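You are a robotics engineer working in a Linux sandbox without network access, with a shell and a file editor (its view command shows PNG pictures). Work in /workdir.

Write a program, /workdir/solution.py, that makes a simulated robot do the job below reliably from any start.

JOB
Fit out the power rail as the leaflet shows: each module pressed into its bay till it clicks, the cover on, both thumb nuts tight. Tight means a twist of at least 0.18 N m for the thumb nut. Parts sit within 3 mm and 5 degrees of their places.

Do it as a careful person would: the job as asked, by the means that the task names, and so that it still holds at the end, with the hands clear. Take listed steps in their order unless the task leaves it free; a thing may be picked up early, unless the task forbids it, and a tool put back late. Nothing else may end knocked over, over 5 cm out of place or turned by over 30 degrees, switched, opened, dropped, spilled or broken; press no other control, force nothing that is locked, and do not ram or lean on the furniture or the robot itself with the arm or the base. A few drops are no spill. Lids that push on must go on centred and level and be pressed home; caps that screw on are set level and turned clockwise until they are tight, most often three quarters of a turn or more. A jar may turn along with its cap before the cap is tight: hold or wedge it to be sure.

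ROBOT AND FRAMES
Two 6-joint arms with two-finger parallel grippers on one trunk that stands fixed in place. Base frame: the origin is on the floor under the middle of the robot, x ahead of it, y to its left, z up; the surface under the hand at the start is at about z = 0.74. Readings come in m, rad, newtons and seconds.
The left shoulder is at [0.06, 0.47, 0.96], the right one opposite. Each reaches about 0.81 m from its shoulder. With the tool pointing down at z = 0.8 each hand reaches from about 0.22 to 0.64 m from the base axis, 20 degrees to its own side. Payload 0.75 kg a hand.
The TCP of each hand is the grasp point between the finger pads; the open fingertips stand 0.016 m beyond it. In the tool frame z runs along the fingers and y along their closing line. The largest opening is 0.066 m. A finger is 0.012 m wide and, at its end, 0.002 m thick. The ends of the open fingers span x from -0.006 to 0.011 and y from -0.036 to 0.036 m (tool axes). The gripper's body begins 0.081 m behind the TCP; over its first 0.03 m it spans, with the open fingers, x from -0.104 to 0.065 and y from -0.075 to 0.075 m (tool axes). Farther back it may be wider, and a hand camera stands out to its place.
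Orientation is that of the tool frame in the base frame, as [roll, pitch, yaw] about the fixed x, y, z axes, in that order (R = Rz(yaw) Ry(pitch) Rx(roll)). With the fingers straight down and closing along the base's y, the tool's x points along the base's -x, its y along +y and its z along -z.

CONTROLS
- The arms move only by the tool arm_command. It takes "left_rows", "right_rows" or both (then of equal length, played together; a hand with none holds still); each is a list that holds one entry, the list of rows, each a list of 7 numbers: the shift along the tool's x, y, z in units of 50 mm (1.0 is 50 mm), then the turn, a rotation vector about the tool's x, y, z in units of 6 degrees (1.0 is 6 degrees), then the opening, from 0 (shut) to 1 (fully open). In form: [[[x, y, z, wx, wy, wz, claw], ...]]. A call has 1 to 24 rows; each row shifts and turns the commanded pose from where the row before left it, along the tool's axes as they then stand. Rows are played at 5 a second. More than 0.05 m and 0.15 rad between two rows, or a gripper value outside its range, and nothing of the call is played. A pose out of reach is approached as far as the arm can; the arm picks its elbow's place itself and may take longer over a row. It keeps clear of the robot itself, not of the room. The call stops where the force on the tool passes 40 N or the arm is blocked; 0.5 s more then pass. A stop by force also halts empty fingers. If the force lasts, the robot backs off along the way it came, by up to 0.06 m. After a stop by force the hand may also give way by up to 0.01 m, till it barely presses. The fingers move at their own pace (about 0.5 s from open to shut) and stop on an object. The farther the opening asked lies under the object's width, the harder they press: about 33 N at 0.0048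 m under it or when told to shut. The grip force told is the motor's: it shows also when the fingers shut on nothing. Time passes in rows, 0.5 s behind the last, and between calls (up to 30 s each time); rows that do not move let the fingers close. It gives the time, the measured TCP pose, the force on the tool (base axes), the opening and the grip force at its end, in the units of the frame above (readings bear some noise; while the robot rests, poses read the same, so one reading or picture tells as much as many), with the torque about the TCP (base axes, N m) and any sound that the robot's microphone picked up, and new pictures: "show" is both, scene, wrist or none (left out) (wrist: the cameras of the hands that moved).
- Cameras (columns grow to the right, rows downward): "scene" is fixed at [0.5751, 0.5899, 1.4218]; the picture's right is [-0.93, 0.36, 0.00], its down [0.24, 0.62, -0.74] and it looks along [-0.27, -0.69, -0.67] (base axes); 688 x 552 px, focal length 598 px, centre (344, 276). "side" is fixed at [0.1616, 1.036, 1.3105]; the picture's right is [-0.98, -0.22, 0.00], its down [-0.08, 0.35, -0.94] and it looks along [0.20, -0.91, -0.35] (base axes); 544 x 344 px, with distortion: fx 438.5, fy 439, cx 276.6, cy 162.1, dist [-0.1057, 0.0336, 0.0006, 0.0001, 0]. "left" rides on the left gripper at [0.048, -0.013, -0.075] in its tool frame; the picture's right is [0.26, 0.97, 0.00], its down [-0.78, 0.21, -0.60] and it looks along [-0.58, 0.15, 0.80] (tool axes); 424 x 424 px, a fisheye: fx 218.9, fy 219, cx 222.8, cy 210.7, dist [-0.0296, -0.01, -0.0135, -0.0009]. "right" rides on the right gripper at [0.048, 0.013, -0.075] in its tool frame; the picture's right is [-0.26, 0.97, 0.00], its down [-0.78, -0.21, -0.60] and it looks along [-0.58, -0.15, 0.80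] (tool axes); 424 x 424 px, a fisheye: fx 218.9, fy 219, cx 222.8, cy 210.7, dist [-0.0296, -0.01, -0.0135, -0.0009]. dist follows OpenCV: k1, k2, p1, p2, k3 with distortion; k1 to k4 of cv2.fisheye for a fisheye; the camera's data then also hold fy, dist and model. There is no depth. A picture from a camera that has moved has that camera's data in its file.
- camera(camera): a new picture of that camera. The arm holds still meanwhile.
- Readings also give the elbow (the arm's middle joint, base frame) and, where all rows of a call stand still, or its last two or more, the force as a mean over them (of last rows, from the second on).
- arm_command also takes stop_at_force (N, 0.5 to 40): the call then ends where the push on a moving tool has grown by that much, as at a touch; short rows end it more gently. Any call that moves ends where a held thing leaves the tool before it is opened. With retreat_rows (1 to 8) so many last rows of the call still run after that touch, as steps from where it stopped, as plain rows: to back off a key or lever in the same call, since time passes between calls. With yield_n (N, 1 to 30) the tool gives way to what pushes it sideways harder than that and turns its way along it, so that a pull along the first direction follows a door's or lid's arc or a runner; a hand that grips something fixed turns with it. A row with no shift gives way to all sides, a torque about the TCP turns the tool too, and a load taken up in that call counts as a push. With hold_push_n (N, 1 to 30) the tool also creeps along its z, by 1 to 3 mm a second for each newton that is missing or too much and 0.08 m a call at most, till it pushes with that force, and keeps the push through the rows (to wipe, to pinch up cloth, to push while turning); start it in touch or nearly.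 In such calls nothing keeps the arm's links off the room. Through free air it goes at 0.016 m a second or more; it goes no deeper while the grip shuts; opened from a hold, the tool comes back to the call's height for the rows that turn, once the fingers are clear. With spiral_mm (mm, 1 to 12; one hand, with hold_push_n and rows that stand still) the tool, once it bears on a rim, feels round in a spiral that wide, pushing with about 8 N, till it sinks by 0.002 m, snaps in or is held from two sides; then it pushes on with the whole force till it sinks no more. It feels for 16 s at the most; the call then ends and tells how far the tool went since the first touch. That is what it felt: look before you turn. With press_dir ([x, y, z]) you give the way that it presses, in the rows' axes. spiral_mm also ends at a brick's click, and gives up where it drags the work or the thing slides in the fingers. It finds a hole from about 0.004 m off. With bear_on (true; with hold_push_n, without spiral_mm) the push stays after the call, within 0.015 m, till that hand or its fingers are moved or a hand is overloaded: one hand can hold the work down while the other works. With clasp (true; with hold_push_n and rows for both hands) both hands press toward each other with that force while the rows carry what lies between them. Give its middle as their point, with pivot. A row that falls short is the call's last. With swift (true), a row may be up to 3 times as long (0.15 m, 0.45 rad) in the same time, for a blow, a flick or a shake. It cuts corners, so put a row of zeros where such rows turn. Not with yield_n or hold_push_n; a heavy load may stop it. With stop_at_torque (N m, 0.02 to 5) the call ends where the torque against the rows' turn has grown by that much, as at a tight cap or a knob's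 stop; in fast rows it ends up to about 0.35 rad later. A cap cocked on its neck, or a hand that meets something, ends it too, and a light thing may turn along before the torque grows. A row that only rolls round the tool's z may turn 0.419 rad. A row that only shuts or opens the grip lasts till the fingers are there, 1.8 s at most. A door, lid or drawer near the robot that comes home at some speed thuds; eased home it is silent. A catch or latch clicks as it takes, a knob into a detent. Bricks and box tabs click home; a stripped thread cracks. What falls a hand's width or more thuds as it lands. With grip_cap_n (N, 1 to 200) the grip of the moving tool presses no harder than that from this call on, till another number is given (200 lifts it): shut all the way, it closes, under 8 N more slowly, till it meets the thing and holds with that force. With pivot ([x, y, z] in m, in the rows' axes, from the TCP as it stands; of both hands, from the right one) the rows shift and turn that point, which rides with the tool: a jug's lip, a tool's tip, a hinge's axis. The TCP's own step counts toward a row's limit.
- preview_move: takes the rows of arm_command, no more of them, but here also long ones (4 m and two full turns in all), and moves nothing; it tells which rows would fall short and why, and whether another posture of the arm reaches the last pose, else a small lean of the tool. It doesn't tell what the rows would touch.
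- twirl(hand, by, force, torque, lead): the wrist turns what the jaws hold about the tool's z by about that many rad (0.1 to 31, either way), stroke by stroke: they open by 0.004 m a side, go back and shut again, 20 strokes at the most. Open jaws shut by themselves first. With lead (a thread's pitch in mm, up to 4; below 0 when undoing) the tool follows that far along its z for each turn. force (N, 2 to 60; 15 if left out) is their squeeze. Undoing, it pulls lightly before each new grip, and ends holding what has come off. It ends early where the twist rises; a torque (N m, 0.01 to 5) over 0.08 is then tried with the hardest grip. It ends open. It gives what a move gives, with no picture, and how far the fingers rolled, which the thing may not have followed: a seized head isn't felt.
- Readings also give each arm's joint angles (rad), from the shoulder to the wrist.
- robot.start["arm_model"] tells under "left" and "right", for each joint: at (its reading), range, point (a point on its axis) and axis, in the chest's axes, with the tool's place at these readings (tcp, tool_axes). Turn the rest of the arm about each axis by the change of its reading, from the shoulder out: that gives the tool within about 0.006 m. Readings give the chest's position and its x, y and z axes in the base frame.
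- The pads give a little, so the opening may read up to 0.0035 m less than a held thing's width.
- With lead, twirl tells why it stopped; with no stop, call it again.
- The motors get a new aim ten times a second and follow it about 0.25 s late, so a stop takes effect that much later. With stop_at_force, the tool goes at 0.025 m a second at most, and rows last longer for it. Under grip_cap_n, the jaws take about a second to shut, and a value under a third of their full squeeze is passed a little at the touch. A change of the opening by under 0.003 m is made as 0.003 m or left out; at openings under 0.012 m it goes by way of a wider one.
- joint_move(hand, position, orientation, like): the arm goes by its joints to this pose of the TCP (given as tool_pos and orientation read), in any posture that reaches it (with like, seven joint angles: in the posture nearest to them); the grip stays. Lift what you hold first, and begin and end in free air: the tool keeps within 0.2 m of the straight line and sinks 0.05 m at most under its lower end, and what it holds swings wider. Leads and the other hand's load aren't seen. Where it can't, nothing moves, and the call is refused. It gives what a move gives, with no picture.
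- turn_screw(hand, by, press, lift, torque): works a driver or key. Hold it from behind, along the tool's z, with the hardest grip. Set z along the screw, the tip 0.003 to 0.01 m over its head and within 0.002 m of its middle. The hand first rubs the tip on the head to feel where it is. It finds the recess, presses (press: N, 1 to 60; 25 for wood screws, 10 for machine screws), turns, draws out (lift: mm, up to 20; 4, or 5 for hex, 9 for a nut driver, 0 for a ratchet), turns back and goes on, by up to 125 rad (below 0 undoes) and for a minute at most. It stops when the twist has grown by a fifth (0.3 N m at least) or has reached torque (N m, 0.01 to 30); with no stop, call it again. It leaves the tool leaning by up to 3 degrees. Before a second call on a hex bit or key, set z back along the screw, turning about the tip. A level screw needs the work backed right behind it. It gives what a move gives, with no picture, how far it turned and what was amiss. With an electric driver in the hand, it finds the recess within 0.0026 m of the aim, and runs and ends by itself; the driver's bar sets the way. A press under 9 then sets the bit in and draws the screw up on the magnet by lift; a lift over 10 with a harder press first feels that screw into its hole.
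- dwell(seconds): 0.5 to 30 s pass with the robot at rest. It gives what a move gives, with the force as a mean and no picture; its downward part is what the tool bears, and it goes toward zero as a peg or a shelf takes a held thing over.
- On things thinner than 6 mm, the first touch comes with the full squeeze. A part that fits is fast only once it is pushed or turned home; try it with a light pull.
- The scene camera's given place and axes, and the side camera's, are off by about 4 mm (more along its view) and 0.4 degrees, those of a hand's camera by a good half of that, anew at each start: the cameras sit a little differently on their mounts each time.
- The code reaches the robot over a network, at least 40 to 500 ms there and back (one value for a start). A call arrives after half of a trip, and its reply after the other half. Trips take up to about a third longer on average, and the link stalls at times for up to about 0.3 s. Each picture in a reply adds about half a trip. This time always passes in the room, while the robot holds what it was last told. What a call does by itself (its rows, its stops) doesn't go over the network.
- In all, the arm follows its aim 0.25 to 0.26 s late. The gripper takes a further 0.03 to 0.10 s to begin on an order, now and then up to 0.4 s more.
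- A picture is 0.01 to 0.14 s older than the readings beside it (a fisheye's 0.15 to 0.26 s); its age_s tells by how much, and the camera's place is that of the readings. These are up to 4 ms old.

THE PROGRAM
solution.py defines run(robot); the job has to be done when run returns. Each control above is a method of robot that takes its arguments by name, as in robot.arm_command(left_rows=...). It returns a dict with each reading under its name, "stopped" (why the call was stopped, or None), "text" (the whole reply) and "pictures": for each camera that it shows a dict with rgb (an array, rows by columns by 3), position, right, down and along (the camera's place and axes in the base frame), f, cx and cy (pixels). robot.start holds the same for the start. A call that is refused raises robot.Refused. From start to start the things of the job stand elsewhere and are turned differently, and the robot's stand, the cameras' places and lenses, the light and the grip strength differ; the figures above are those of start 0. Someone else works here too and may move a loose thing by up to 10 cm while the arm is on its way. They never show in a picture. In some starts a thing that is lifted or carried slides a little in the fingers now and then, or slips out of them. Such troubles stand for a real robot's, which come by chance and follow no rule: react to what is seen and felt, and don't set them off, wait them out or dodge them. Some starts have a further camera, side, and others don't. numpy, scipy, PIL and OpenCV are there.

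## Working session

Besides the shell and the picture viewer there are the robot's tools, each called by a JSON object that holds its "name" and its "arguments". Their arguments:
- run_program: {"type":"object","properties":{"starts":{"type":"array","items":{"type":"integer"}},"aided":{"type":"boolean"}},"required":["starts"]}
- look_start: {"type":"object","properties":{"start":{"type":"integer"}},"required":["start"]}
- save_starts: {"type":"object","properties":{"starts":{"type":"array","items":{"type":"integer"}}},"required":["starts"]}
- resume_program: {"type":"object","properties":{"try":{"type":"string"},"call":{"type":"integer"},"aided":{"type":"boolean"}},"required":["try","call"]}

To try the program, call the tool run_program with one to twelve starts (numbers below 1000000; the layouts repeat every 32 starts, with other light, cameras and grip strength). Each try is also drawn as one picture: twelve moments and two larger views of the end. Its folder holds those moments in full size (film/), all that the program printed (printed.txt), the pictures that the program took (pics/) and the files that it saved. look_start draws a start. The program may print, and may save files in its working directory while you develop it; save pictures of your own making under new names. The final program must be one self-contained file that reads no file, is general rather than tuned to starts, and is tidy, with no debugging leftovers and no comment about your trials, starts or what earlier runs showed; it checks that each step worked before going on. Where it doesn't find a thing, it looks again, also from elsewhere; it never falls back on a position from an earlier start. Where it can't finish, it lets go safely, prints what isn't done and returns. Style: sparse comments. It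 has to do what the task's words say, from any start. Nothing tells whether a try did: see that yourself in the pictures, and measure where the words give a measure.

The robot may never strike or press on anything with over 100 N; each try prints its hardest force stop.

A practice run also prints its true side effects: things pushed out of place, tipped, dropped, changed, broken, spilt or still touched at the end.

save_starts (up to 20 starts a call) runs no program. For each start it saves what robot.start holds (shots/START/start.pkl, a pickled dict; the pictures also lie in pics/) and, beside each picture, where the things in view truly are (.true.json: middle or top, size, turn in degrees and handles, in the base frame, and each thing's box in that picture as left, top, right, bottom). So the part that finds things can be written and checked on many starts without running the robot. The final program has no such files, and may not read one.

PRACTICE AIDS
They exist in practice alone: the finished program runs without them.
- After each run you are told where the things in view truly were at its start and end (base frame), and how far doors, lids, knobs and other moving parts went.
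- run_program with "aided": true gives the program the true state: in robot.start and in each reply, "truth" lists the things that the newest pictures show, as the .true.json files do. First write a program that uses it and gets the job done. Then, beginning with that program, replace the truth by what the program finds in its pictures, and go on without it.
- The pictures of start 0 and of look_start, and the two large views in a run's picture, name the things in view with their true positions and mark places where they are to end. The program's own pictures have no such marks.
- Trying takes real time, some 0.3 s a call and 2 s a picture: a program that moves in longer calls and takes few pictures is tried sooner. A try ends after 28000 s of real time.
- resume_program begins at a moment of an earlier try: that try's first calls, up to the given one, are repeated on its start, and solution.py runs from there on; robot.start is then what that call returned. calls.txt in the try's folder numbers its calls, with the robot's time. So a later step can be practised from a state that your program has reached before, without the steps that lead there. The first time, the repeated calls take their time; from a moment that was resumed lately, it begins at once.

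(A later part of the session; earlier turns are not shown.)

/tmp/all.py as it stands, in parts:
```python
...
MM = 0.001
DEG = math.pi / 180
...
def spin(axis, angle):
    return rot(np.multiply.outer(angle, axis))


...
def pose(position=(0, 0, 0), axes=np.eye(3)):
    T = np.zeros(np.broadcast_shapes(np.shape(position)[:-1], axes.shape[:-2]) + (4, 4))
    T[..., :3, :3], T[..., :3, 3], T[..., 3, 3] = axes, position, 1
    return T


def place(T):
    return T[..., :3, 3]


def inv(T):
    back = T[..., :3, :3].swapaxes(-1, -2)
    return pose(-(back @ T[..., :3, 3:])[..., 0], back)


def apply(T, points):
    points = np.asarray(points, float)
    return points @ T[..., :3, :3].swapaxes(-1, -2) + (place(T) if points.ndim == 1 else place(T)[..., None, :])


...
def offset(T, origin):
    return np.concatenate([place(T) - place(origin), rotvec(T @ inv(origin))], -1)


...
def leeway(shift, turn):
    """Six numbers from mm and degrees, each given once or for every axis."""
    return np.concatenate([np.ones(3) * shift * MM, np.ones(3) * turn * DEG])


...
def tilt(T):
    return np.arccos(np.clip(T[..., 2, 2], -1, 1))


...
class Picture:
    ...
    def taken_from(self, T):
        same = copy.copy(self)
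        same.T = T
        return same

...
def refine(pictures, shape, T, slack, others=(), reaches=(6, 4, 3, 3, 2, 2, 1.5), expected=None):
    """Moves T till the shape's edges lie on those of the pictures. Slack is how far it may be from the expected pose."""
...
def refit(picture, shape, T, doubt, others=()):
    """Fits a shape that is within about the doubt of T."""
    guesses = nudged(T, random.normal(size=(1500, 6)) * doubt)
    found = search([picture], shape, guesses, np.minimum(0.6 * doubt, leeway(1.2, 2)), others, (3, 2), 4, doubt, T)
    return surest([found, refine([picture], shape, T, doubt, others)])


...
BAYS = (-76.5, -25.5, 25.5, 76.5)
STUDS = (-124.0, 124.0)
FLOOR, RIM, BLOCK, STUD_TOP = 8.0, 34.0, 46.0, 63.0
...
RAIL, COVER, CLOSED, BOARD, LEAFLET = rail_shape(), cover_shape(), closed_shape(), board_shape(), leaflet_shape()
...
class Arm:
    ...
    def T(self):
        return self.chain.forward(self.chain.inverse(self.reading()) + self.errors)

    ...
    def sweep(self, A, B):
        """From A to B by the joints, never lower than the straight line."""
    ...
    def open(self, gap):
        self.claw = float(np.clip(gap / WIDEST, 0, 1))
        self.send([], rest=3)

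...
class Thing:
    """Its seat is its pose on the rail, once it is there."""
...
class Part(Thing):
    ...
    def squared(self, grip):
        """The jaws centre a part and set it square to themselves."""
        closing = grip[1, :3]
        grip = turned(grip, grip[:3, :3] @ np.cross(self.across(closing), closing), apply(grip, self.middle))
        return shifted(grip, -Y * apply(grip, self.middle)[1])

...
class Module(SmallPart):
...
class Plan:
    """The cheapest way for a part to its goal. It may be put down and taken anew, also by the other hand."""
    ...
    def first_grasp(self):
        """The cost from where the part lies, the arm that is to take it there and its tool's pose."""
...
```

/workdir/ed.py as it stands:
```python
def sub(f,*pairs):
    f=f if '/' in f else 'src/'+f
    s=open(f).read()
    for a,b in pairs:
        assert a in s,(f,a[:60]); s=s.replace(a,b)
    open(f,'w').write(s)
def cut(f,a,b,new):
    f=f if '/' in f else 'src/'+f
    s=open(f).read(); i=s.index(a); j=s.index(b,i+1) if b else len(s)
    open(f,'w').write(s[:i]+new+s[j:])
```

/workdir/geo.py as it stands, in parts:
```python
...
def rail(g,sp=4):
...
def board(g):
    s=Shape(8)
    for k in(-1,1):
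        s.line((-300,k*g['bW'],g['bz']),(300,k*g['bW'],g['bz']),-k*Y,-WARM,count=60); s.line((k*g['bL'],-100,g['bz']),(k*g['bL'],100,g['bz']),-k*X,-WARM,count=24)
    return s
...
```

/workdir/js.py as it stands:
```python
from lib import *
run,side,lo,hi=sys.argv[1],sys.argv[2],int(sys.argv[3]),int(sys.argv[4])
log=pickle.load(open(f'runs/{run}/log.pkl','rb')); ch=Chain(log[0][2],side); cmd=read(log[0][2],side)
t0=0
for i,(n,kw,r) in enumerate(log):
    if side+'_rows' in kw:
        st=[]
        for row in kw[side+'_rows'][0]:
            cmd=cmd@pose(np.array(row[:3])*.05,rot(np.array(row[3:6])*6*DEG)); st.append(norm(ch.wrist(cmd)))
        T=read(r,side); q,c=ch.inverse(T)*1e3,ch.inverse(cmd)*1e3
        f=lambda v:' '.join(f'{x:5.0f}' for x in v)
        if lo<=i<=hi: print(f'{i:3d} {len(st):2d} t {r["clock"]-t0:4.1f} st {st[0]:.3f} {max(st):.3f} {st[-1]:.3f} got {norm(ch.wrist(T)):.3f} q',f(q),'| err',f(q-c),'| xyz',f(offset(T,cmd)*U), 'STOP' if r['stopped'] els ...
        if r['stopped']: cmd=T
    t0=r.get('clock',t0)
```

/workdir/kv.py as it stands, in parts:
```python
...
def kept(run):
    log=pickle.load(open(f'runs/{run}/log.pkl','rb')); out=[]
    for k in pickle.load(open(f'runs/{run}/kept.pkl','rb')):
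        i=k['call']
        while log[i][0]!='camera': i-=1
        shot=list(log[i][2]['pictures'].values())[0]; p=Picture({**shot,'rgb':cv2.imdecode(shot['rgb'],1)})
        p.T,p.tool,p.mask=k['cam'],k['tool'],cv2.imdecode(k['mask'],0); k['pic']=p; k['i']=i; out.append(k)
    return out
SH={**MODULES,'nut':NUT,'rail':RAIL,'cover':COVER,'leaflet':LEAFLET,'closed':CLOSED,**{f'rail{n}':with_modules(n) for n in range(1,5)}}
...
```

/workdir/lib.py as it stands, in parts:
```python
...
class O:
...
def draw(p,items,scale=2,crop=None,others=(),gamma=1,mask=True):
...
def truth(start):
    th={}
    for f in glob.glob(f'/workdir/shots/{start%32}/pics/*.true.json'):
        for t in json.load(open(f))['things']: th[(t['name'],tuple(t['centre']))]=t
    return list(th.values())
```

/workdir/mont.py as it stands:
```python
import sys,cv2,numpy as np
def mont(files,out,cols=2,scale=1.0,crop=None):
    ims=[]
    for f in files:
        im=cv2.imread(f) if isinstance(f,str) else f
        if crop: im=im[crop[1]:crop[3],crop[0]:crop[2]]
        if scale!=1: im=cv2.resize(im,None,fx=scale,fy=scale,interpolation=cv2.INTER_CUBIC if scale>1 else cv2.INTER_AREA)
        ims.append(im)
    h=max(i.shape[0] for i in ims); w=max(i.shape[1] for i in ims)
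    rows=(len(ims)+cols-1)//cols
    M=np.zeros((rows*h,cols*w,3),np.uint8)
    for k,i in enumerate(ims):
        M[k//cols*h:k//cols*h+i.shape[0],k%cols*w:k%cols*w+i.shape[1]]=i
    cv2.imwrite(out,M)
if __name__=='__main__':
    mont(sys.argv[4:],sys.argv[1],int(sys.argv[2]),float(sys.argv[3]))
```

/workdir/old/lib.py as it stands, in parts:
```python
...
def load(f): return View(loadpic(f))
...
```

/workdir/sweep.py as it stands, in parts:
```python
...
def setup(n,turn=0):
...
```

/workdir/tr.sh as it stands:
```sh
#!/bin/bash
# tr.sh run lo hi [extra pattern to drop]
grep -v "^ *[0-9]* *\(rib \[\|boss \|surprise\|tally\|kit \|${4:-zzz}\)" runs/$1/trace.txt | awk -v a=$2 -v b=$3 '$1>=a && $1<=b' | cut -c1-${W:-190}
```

```bash
cd /workdir && cat > t.py <<'E'
from kv import *
for run,i in (('029_start66',212),('029_start73',239)):
    k=[k for k in kept(run) if k['i']==i][0]; p=k['pic'].taken_from(inv(k['tool'])@k['cam']); g=inv(k['tool'])@k['T']
    for d in (leeway(2,3),leeway((4,1,4),(2,7,2)),leeway((5,1,5),(2,15,2))):
        f=refit(p,SH[k['kind']],g,d); print(run,f.score,f.weakest,offset(f.T,g)*U, Module('blue').squared(f.T)[1,3]*1e3-f.T[1,3]*1e3, f.T[1,:3])
rows=[]
for d in sorted(glob.glob('runs/02[789]_*')):
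    for k in kept(d[5:]):
        if k['tag'] in('rail','grip','nut','bay','seat'):
            others=[O(SH[n],T) for n,T in k['others'] if n in SH]
            f=refine([k['pic']],SH[k['kind']],k['T'],leeway(.3,.1),others,(1.5,))
            rows.append((d[5:],k['i'],k['tag'],k['kind'],k['score'],f.weakest,f.count))
pickle.dump(rows,open('/tmp/fits.pkl','wb'))
for tag,kinds in (('rail',('rail','rail1','rail2','rail3','rail4')),('rail',('closed',)),('grip',('red','white','blue')),('grip',('nut',)),('grip',('cover',)),('nut',('nut',)),('bay',('red','white','blue')),('seat',('cover',))):
    s=[r for r in rows if r[2]==tag and r[3] in kinds]; a=np.array([r[4:6] for r in s])
    print(tag,kinds[0],len(s),np.percentile(a,[1,5,25,50],axis=0).T.ravel())
    print('   ',*[f'{r[0][2:3]}/{r[0][9:]}:{r[1]} {r[4]:.2f},{r[5]:.2f}' for r in sorted(s,key=lambda r:r[4]+r[5])[:7]],sep=' | ')
E
python t.py
```

```text
029_start66 0.8344001354058697 0.8256572969474335 [ 1.01 -1.74 -0.58  1.87  1.45 -2.08] 1.5426211144087993 [0.01 1.   0.05]
029_start66 0.8311432240495382 0.8217221347220547 [ 1.04 -1.64 -0.63  1.66  1.55 -2.06] 1.4411018390420336 [0.01 1.   0.05]
029_start66 0.8308114391619348 0.8222615808703876 [ 1.04 -1.6  -0.62  1.59  1.56 -2.1 ] 1.4078134172790473 [0.01 1.   0.05]
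029_start73 0.44915278215013177 0.2857243489095696 [-0.87  0.21 -0.08  1.52 -1.49 -2.21] -0.10683984078067299 [-0.05 -1.    0.  ]
029_start73 0.4586098803962667 0.2109609896975487 [-2.11  0.2   4.79  0.77 -1.8  -2.3 ] -0.09458958045574771 [-0.04 -1.   -0.01]
029_start73 0.8306794116559939 0.7948570589426351 [-11.31   0.8  -14.91   0.82 -29.72  -2.34] -0.6918383423829283 [-0.04 -1.   -0.02]
rail rail 292 [0.54 0.65 0.74 0.78 0.42 0.53 0.66 0.73]
    | 9/73:230 0.48,0.08 | 9/73:197 0.55,0.21 | 7/76:134 0.53,0.39 | 8/82:75 0.52,0.47 | 8/77:360 0.54,0.47 | 8/78:180 0.54,0.53 | 8/78:189 0.56,0.54
rail closed 503 [0.54 0.64 0.73 0.78 0.49 0.53 0.66 0.73]
    | 8/72:520 0.40,0.25 | 8/72:635 0.55,0.45 | 7/73:356 0.51,0.48 | 7/73:324 0.52,0.49 | 7/73:330 0.53,0.49 | 8/72:629 0.55,0.49 | 7/73:318 0.54,0.51
grip red 417 [0.55 0.63 0.71 0.75 0.35 0.47 0.65 0.72]
    | 9/73:239 0.30,0.27 | 9/66:212 0.35,0.30 | 8/77:206 0.58,0.35 | 8/82:73 0.61,0.37 | 7/86:153 0.65,0.34 | 7/76:131 0.62,0.39 | 8/77:215 0.63,0.38
grip nut 101 [0.48 0.56 0.67 0.75 0.27 0.35 0.57 0.67]
    | 8/72:800 0.47,0.25 | 7/86:310 0.53,0.28 | 7/74:518 0.56,0.27 | 8/91:352 0.48,0.39 | 8/77:422 0.55,0.35 | 8/82:244 0.51,0.41 | 7/86:349 0.60,0.35
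grip cover 44 [0.54 0.62 0.66 0.71 0.52 0.54 0.62 0.67]
    | 8/77:381 0.52,0.51 | 8/77:386 0.57,0.54 | 8/77:379 0.62,0.53 | 7/71:374 0.64,0.57 | 8/72:304 0.64,0.57 | 8/72:294 0.64,0.58 | 8/82:225 0.63,0.62
nut nut 413 [0.63 0.67 0.71 0.74 0.52 0.55 0.6  0.65]
    | 8/72:478 0.16,0.15 | 7/86:424 0.59,0.53 | 8/82:404 0.60,0.57 | 7/86:439 0.62,0.56 | 7/86:536 0.70,0.48 | 7/86:571 0.66,0.53 | 8/72:689 0.67,0.52
bay red 55 [0.37 0.58 0.7  0.74 0.3  0.51 0.62 0.7 ]
    | 8/66:159 0.23,0.17 | 7/74:187 0.49,0.40 | 7/76:100 0.55,0.51 | 8/77:254 0.60,0.50 | 8/77:360 0.62,0.57 | 7/74:150 0.67,0.54 | 7/86:76 0.65,0.55
seat cover 13 [0.63 0.64 0.66 0.67 0.45 0.45 0.49 0.54]
    | 7/76:276 0.65,0.46 | 7/73:233 0.67,0.45 | 8/72:315 0.65,0.49 | 7/85:267 0.66,0.53 | 7/86:287 0.71,0.49 | 8/75:244 0.71,0.48 | 8/91:301 0.66,0.54
```

```bash
cd /workdir && W=170 ./tr.sh 028_start66 150 200 "candidate\|rail \|lift" | head -30; cat sweep.py | head -30; cat > t.py <<'E'
from kv import *
ks=[k for k in kept('028_start66') if k['i'] in (156,159,166,178,189,247) ]
seen=set(); ims=[]
for k in ks:
    if k['tag']=='rail': continue
    im=draw(k['pic'],[(SH[k['kind']],k['T'])],1.3,mask=False)[:440]
    cv2.putText(im,f"{k['i']} {k['tag']} {k['score']:.2f}",(2,im.shape[0]-6),0,.5,(255,255,255),1); ims.append(im)
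mont(ims,'v/a.png',3)
E
python t.py
```

```text
 150    start [-0.75 0.59 -0.69 -0.10 0.10 0.16]
 151    step [-0.02 -0.20 -4.29 2.71 -2.70 -0.61] [-3.20 4.10 5.30]
 152    level [0.30 -0.07 -4.42 0.55 0.37 -0.47] [-9.30 10.2 9.70]
 153    end [0.29 0.83 -4.30 0.55 0.43 -0.24] [-12.9 12.5 13.4]
 154 grip 0.67 0.67 37.28 [1.11 -0.15 1.46 0.03 0.96 -0.01] [-0.13 -0.01 0.25 -0.02 0.06 0.03] gap 43.90
 154    corners [-5.70 -6.02 -6.02 -6.34]
 157 fingertips left 0.26 50.00 25.00
 159 in bay 0.23 79.98 [-0.02 -0.03 2.51 0.08 -0.36 -0.17]
 159 TROUBLE the white module is not in its bay
 166 sight white module 0.51 85.78 contrast 0.64 (548.5 47.3 788.1 tilt 23.7 yaw -87.9) moved [-7.16 0.89 -8.27]
 166 TROUBLE no hand can press there
 172 sight white module 0.58 89.64 contrast 0.57 (549.9 46.3 791.5 tilt 30.8 yaw 89.4) moved [-4.53 -0.64 2.16]
 172 plan white module left inf lean 70.00 closing [0.00 1.00 0.00] rests 740
 172 TROUBLE no hand can press there
 178 sight white module 0.55 85.67 contrast 0.57 (550.3 46.6 791.9 tilt 33.1 yaw -90.0) moved [0.43 0.27 0.42]
 178 plan white module left inf lean 70.00 closing [0.00 1.00 0.00] rests 744
 178 fingertips left 1.22 50.00 25.00
 178 DRAG white module [550.3 46.6 818.9] [-35.0 0.00 0.00] [0.72 0.71 0.85 1.00 0.73 0.50 0.41 0.48 0.63 0.88 0.77 0.70]
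 181    dragged [-40.0 4.08 -30.8 1.98 2.26 -0.12] [7.20 -6.70 -2.00]
 185 sight white module 0.58 55.36 contrast 0.51 (522.2 52.8 797.0 tilt 164.2 yaw 89.5) moved [11.8 2.10 5.06]
 185 plan white module right 6.16 lean 140.00 closing [-0.00 -1.00 0.00] rests 1977
 189 sight white module 0.43 107.56 contrast 0.46 (538.8 54.8 796.7 tilt 2.2 yaw 89.1) moved [16.6 1.97 -0.34]
 189 SEEK white module
 192 white module candidate [560.2 40.2 773.0] 1 0.51 64.73 0.54 (553.6 41.6 782.9 tilt 33.3 yaw 84.4)
 192 white module candidate [482.7 183.3 773.0] 1 0.13 39.19 0.16 (484.7 168.2 763.0 tilt 176.9 yaw -159.4)
 192 white module candidate [562.0 248.2 773.0] 1 0.27 26.54 0.16 (560.3 242.8 766.3 tilt 89.0 yaw -177.5)
 192 white module candidate [430.2 -137.3 773.0] 1 0.51 35.60 0.11 (416.4 -139.8 762.9 tilt 73.7 yaw -13.8)
 194 sight white module 0.51 56.72 contrast 0.53 (562.6 35.5 781.4 tilt 87.6 yaw -82.0) moved [9.02 -6.12 -1.50]
 194 plan white module left inf lean 180.00 closing [0.00 1.00 0.00] rests 1977
 194 TROUBLE no hand can press there
from lib import *
import lib; lib.note=lambda *a:None
R=Replay('023_start1')
def setup(n,turn=0):
    b=Fitter(R); th=truth(n); b.parts=[]
    g=lambda name:[t for t in th if t['name']==name][0]
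    b.rail=Thing('rail',RAIL,pose(np.array(g('power rail')['centre'][:2]+[.75]),QUARTERS[3])); b.board=b.rail.T@pose(BOARD_AT); b.cover.T=b.rail.T@pose(COVER_AT)
    b.leaflet=Thing('leaflet',LEAFLET,b.board@pose(.17*Y))
    for t in th:
        if 'module' in t['name']:
            p=Module(t['name'].split()[0]); p.T=p.poses(np.array(t['centre']),spin(Z,t['yaw']*DEG))
        elif 'nut' in t['name']:
            p=Nut(); A=spin(Z,t['yaw']*DEG+turn)@spin(X,t['tilt']*DEG); p.T=pose(np.array(t['centre'])-A[:,2]*.008,A)
        else: continue
        b.parts.append(p)
    return b
def chain(b,p,goal):
    out=[]
    for _ in range(5):
        plan=Plan(b,p,goal); c,arm,tool=plan.first_grasp()
        out.append(f'{arm.side[0]}{c:.1f}')
        if not np.isfinite(c): return ' '.join(out)+' FAIL'
        arm.load,arm.grip=p,inv(tool)@p.T
        ok=plan.arrives(arm); T=plan.best_rest(arm)[1]; arm.load=None
        if ok: return ' '.join(out)
        if T is None: return ' '.join(out)+' NOREST'
        p.T=T
    return ' '.join(out)+' LONG'
if __name__=='__main__':
  for n in map(int,sys.argv[1:]) if len(sys.argv)>1 else range(32):
```

View /workdir/v/a.png

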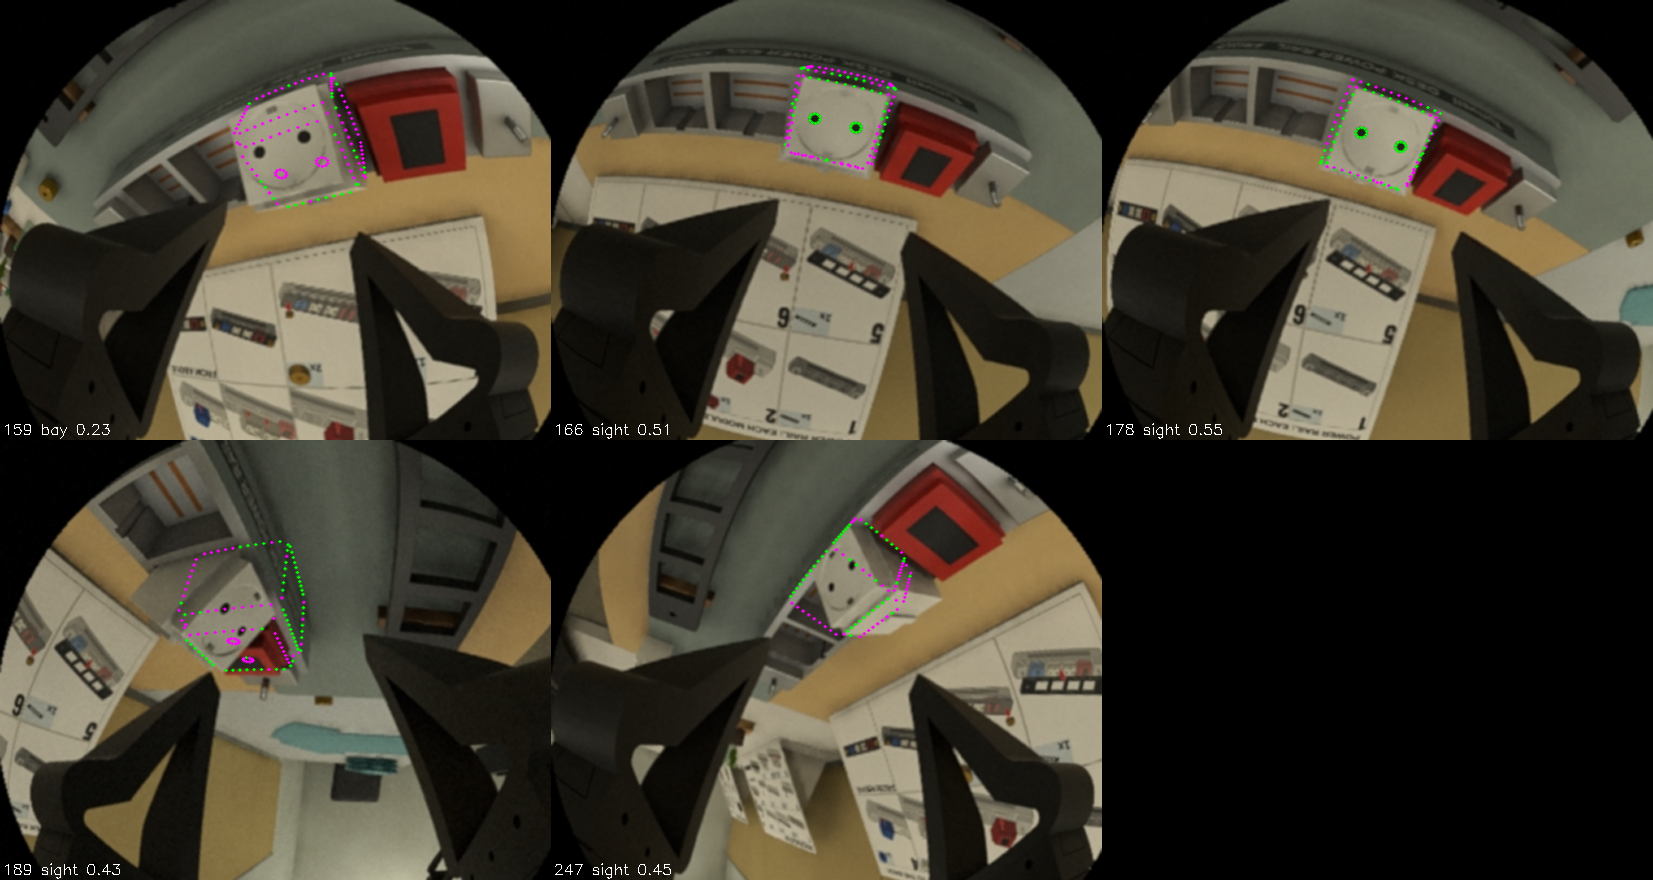

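```bash
cd /workdir && sed -n 30,50p sweep.py; cat > t.py <<'E'
from lib import *
seen={}
for d in sorted(glob.glob('runs/02[3-8]_*/ck_survey.pkl')):
    c=pickle.load(open(d,'rb')); n=int(d.split('start')[1].split('/')[0])
    L=c['things'][2]['T']; seen.setdefault(n%32,[]).append(inv(c['board'])@L)
for n in range(32):
    th=truth(n); g=lambda name:[t for t in th if t['name']==name]
    b=np.array(g('power rail board')[0]['centre']); l=g('power rail leaflet')
    s=f'{n} '+(f"true {(np.array(l[0]['centre'])-b)[:2]*1e3} {l[0]['yaw']}" if l else 'none')
    for T in seen.get(n,[]): s+=f" | {T[1,3]*1e3:.0f} {-T[0,3]*1e3:.0f} {math.atan2(T[1,0],T[0,0])/DEG:.0f}"
    print(s)
E
python t.py
```

```text
  for n in map(int,sys.argv[1:]) if len(sys.argv)>1 else range(32):
    b=setup(n); b.walk_rail=lambda stud,goal:b.move_rail(goal); b.bring_rail_near(); line=[f'{n:2d} x{b.rail.T[0,3]:.3f} y{b.rail.T[1,3]:.3f} n{len(b.parts)}']
    for c,x in zip(ORDER,BAYS):
        home=pose(np.array([x,0,FLOOR])*MM)
        try: p=b.part_for(c+' module',home)
        except ValueError: line.append('missing'); continue
        line.append(chain(b,p,b.rail.T@pose(np.array([x,0,RIM])*MM)))
        p.seat=shifted(home,Z*.018); p.T=b.rail.T@p.seat
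        try: b.fingertips_on(apply(p.T,Z*.046),.028*(c=='red'),(np.arange(70,111,10) if c=='red' else np.arange(0,180,10))*DEG)
        except Trouble: line[-1]+=' NOPRESS'
        p.seat=home; p.T=b.rail.T@home
    b.rail.shape=CLOSED; b.cover.T=None; b.parts=[p for p in b.parts if isinstance(p,Nut)]
    for x in STUDS:
        home=pose(np.array([x,0,54])*MM)
        try: p=b.part_for('thumb nut',home)
        except ValueError: line.append('missing'); continue
        line.append(f'N{tilt(p.T)/DEG:.0f} '+chain(b,p,b.rail.T@pose(np.array([x,0,STUD_TOP])*MM))); p.seat=home; p.T=b.rail.T@home
    print(' | '.join(line),flush=True)
0 none
1 none | 184 28 1 | 182 28 0 | 184 28 1
2 none | 195 -77 2
3 none | 173 -60 -2
4 none
5 none | 173 20 1 | 172 20 0
6 none
7 none | 175 27 5 | 177 27 4 | 176 27 4
8 true [292.  -8.] -89.0 | 193 -9 1
9 true [240.  -1.] -90.0 | 142 -1 -0
10 true [234.  73.] -89.0 | 138 70 2
11 none | 190 -16 -4
12 true [243. -17.] -91.0 | 146 -16 -1
13 true [286.  44.] -89.0 | 189 41 1
14 none | 188 -62 1
15 none
16 true [261.  75.] -100.0
17 true [278. -84.] -84.0
18 true [272.  -6.] -85.0 | 174 -15 5
19 true [275. -76.] -87.0
20 none
21 none | 161 80 -5
22 none | 198 65 4
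23 none
24 none | 191 -6 -2 | 191 -6 -1
25 none
26 none
27 true [278. -40.] -95.0 | 181 -31 -5
28 true [259. -57.] -89.0
29 true [242.  53.] -87.0
30 true [245.  92.] -88.0
31 true [263. -20.] -90.0 | 166 -21 -0
```

```bash
cd /workdir && python - <<'E'
from ed import *
sub('./sweep.py',("    b.leaflet=Thing('leaflet',LEAFLET,b.board@pose(.17*Y))\n","""    known={1:(184,28,1),2:(195,-77,2),3:(173,-60,-2),5:(173,20,1),7:(176,27,4),11:(190,-16,-4),14:(188,-62,1),21:(161,80,-5),22:(198,65,4),24:(191,-6,-2)}
    l=[t for t in th if t['name']=='power rail leaflet']; u,v,a=known.get(n,(140,0,0))
    L=b.board@pose(np.array([-v,u,-2])*MM,spin(Z,a*DEG))
    if l: L=pose(np.array(l[0]['centre'][:2]+[.748]),spin(Z,l[0]['yaw']*DEG))@pose(-.098*Y)
    b.leaflet=Thing('leaflet',LEAFLET,L)
"""))
E
cat > t.py <<'E'
from sweep import *
for n in range(32):
    b=setup(n); out=[]
    for p in b.parts:
        r=apply(inv(b.board),p.centre)*1e3
        if abs(r[0])<215 and r[1]>-10 or isinstance(p,Nut) and abs(r[0])<170:
            goal=b.rail.T@pose(np.array([STUDS[int(r[0]>0)],0,STUD_TOP])*MM) if isinstance(p,Nut) else b.rail.T@pose(np.array([BAYS[1],0,RIM])*MM)
            out.append(f'{p.name[:3]} ({r[0]:.0f},{r[1]:.0f}) t{tilt(p.T)/DEG:.0f} c{Plan(b,p,goal).first_grasp()[0]:.1f}')
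    print(n,f'b({b.board[0,3]:.3f},{b.board[1,3]:.3f}) L{apply(inv(b.board),place(b.leaflet.T))[1]*1e3:.0f}',len(b.parts),*out,sep='  ')
E
python t.py
```

```text
0  b(0.493,-0.085) L140  6
1  b(0.443,-0.035) L184  6
2  b(0.493,0.015) L195  6  red (202,114) t0 c3.5  whi (-196,94) t0 c0.5
3  b(0.443,-0.035) L173  6  whi (190,101) t0 c0.2
4  b(0.543,0.015) L140  6
5  b(0.543,-0.085) L173  6
6  b(0.493,0.015) L140  6
7  b(0.493,-0.135) L176  6  thu (62,119) t0 c1.1
8  b(0.443,-0.035) L194  6  whi (-191,91) t0 c1.1
9  b(0.443,-0.035) L142  6  thu (4,-2) t0 c0.0
10  b(0.493,0.015) L136  6  thu (197,119) t90 cinf
11  b(0.493,-0.135) L190  6  red (193,100) t0 c0.0  thu (181,10) t0 c0.0
12  b(0.493,-0.035) L145  6  thu (100,-118) t0 c0.2
13  b(0.443,0.065) L188  6
14  b(0.493,0.065) L188  6
15  b(0.443,-0.085) L140  6  blu (-193,29) t0 c3.2
16  b(0.443,-0.085) L164  6  thu (188,48) t0 c0.0
17  b(0.443,-0.135) L181  6
18  b(0.443,-0.085) L174  6  thu (36,-120) t0 c0.2
19  b(0.493,-0.035) L177  6
20  b(0.493,-0.035) L140  6  thu (-177,74) t0 c0.0
21  b(0.543,0.015) L161  6
22  b(0.543,-0.135) L198  6  thu (202,33) t0 c0.0
23  b(0.493,0.015) L140  6
24  b(0.593,-0.085) L191  6  thu (-176,47) t0 c5.3
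25  b(0.493,-0.135) L140  6  thu (186,53) t0 c0.0
26  b(0.493,-0.035) L140  6  thu (-192,115) t14 c1.2
27  b(0.493,-0.135) L180  6  red (197,78) t0 c0.0  thu (123,2) t0 c0.0
28  b(0.443,-0.135) L161  6
29  b(0.443,-0.135) L144  6  whi (189,25) t0 c0.0
30  b(0.443,-0.035) L147  6
31  b(0.443,-0.035) L165  6  thu (-103,120) t0 cinf
```

```bash
cd /workdir && python js.py 028_start72 left 546 554 | cut -c1-170; grep "surprise" runs/028_start72/trace.txt | awk '$1>=540 && $1<=554' | cut -c1-190; grep -c STOP runs/02[78]_*/trace.txt | grep -v ":0"; grep -h "hardest\|STOP" runs/028_start72/trace.txt | cut -c1-250
```

```text
546 12 t  3.4 st 0.561 0.584 0.582 got 0.580 q  -814   945   784   304  1364 -1372 | err    -3   -25    19     1    -9     3 | xyz    -1    -1     9    -1    -1    -0 
548  5 t  1.9 st 0.578 0.578 0.572 got 0.572 q  -823   922   866   347  1301 -1422 | err     4    31    -3    -4     4     5 | xyz    -1     4   -17     1     1     0 
549  2 t  1.0 st 0.572 0.572 0.572 got 0.572 q  -827   928   873   356  1301 -1424 | err     2   -14    -1     1     3     3 | xyz     2    -0     8    -0    -1    -0 
550  2 t  1.0 st 0.571 0.571 0.571 got 0.571 q  -827   923   876   358  1299 -1424 | err    -4    31     3     4     1     3 | xyz    -4     2   -19     2     1    -0 
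551  7 t  1.9 st 0.571 0.571 0.571 got 0.571 q  -823   929   877   354  1295 -1419 | err    -2   -22    -4     6     9     7 | xyz     2    -2    14    -0    -1    -0 
552  3 t  1.2 st 0.571 0.571 0.571 got 0.571 q  -823   930   874   354  1297 -1419 | err     4   -21    -7     6    11    11 | xyz     4     1    14    -0    -1    -0 
553 11 t  2.2 st 0.572 0.577 0.577 got 0.575 q  -823   951   839   350  1309 -1421 | err     6   -31    24     4    -7     1 | xyz     2     4    11    -0    -1     0 STO
554  4 t  1.4 st 0.574 0.574 0.573 got 0.575 q  -825   952   839   355  1308 -1420 | err     5   -11   -15     4    12     2 | xyz     5     1    11    -0    -1     0 
 540       surprise l [0.45 5.04 -2.00 -0.00 7.13 0.12] [1.00 0.00 0.00 0.00 1.00 1.00] [-2.70 -7.68 -11.2 -2.63 0.60 -2.98 2.70 37.7 5.23 1.63 8.40 3.98]
 541       surprise l [0.00 2.62 -9.45 0.00 0.00 0.00] [0.00 1.00 1.00 0.00 0.00 0.00] [-2.77 -6.92 -11.5 -2.63 -0.47 -3.00 2.77 36.9 5.53 1.63 9.47 4.00]
 542       surprise l [0.00 -0.04 1.05 0.00 0.00 0.00] [0.00 1.00 0.00 0.00 0.00 0.00] [-2.77 -7.32 -10.1 -2.63 -0.47 -3.00 2.77 37.3 4.11 1.63 9.47 4.00]
 544       surprise l [0.00 8.03 -6.66 -6.05 7.32 8.20] [0.00 1.00 1.00 1.00 0.00 0.00] [-2.77 -7.31 -9.96 -2.63 -0.47 -3.00 2.77 37.3 3.96 1.63 9.47 4.00]
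 546       surprise l [0.09 -14.2 30.4 -3.23 -23.2 -3.94] [0.00 0.00 0.00 0.00 1.00 1.00] [-2.77 -8.51 -8.96 -1.72 0.63 -1.77 2.77 38.5 2.96 0.72 8.37 2.77]
 548       surprise l [1.62 -1.84 -7.26 -6.84 1.68 -0.43] [1.00 1.00 0.00 0.00 1.00 1.00] [-2.76 -10.6 -4.40 -2.21 4.11 -1.18 2.76 40.6 -1.60 1.21 4.89 2.18]
 549       surprise l [-2.26 4.11 -0.99 2.46 0.00 0.00] [1.00 0.00 0.00 0.00 0.00 0.00] [-3.00 -10.4 -5.49 -3.23 3.86 -1.12 3.00 40.4 -0.51 2.23 5.14 2.12]
 550       surprise l [-1.26 -1.66 0.00 0.00 -0.00 0.00] [0.00 1.00 0.00 0.00 0.00 0.00] [-2.66 -9.76 -5.64 -2.86 3.86 -1.12 2.66 39.8 -0.36 1.86 5.14 2.12]
runs/027_start71/trace.txt:1
runs/027_start76/trace.txt:2
runs/027_start86/trace.txt:3
runs/028_start72/trace.txt:3
runs/028_start77/trace.txt:4
runs/028_start91/trace.txt:4
 276   STOP stopped in row 4 (right hand): the held thing left the tool; the commanded pose is now the measured one
 395   STOP stopped in row 2 (left hand): the force on the tool passed its limit at 40 N (the readings are from after the stop); the commanded pose is now the measured one
 553   STOP stopped in row 9 (left hand): the force on the tool passed its limit at 40 N (the readings are from after the stop); the commanded pose is now the measured one
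```

```bash
cd /workdir && grep -B1 "STOP" runs/02[78]_*/trace.txt | grep -v "^--" | sed 's/runs\///; s/trace.txt//' | cut -c1-140
```

```text
027_start71/- 142 gap 44.00 [0.68 -1.22 -0.40 0.04 -0.48 -0.07] [2.16 -0.33 -0.64]
027_start71/: 143   STOP stopped in row 4 (right hand): the held thing left the tool; the commanded pose is now the measured one
027_start76/- 221 grip 0.72 0.73 122 [-0.44 0.42 -0.38 -0.28 0.41 0.06] [-0.02 -0.02 -0.08 -0.06 -0.02 0.01] gap 44.50
027_start76/: 222   STOP stopped in row 9 (right hand): the held thing left the tool; the commanded pose is now the measured one
027_start76/- 284 gap 24.50 [0.91 -0.39 -0.26 -0.08 0.09 -0.04] [-2.44 2.68 3.60]
027_start76/: 285   STOP stopped in row 4 (left hand): the held thing left the tool; the commanded pose is now the measured one
027_start86/- 350 TROUBLE the thumb nut does not go onto its stud
027_start86/: 351   STOP stopped in row 7 (left hand): the arm was blocked; the commanded pose is now the measured one
027_start86/: 352   STOP stopped in row 7 (left hand): the arm was blocked; the commanded pose is now the measured one
027_start86/- 352 TROUBLE the left hand was stopped on its way
027_start86/: 353   STOP stopped in row 7 (left hand): the arm was blocked; the commanded pose is now the measured one
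028_start72/- 275 gap 44.50 [-0.34 -0.38 0.06 0.15 -0.03 0.38] [1.23 0.86 7.05]
028_start72/: 276   STOP stopped in row 4 (right hand): the held thing left the tool; the commanded pose is now the measured one
028_start72/- 394    start [-3.48 -2.01 -1.89 0.13 0.14 -0.31] [-6.80 3.30 13.8] [0.82 0.57 -0.00]
028_start72/: 395   STOP stopped in row 2 (left hand): the force on the tool passed its limit at 40 N (the readings are from after the stop)
028_start72/- 552    feel [-1.42 4.05 -0.65 0.24 0.17 -0.10] [-5.20 5.60 8.10]
028_start72/: 553   STOP stopped in row 9 (left hand): the force on the tool passed its limit at 40 N (the readings are from after the stop)
028_start77/-  38 next inf 3.15
028_start77/:  39   STOP stopped in row 6 (right hand): the held thing left the tool; the commanded pose is now the measured one
028_start77/- 224    lift [0.70 -1.04 40.7 0.01 -0.01 0.23] [-0.90 0.80 -4.50]
028_start77/: 225   STOP stopped in row 11 (left hand): the held thing left the tool; the commanded pose is now the measured one
028_start77/- 309 gap 44.10 [1.98 0.03 0.25 0.11 -0.39 0.41] [1.99 -1.44 -0.53]
028_start77/: 310   STOP stopped in row 4 (left hand): the held thing left the tool; the commanded pose is now the measured one
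028_start77/- 401 first arc -140.00 165.00 lean 2.36
028_start77/: 402   STOP stopped in row 4 (left hand): the held thing left the tool; the commanded pose is now the measured one
028_start91/- 125 gap 44.10 [-0.92 -0.07 -2.28 0.30 0.09 -0.18] [5.80 1.19 -0.78]
028_start91/: 126   STOP stopped in row 4 (right hand): the held thing left the tool; the commanded pose is now the measured one
028_start91/- 143 next 1.00 3.01
028_start91/: 144   STOP stopped in row 4 (right hand): the held thing left the tool; the commanded pose is now the measured one
028_start91/- 328 first arc -100.00 30.00 lean 37.59
028_start91/: 329   STOP stopped in row 8 (left hand): the held thing left the tool; the commanded pose is now the measured one
028_start91/- 352 next inf 4.11
028_start91/: 353   STOP stopped in row 10 (left hand): the held thing left the tool; the commanded pose is now the measured one
```

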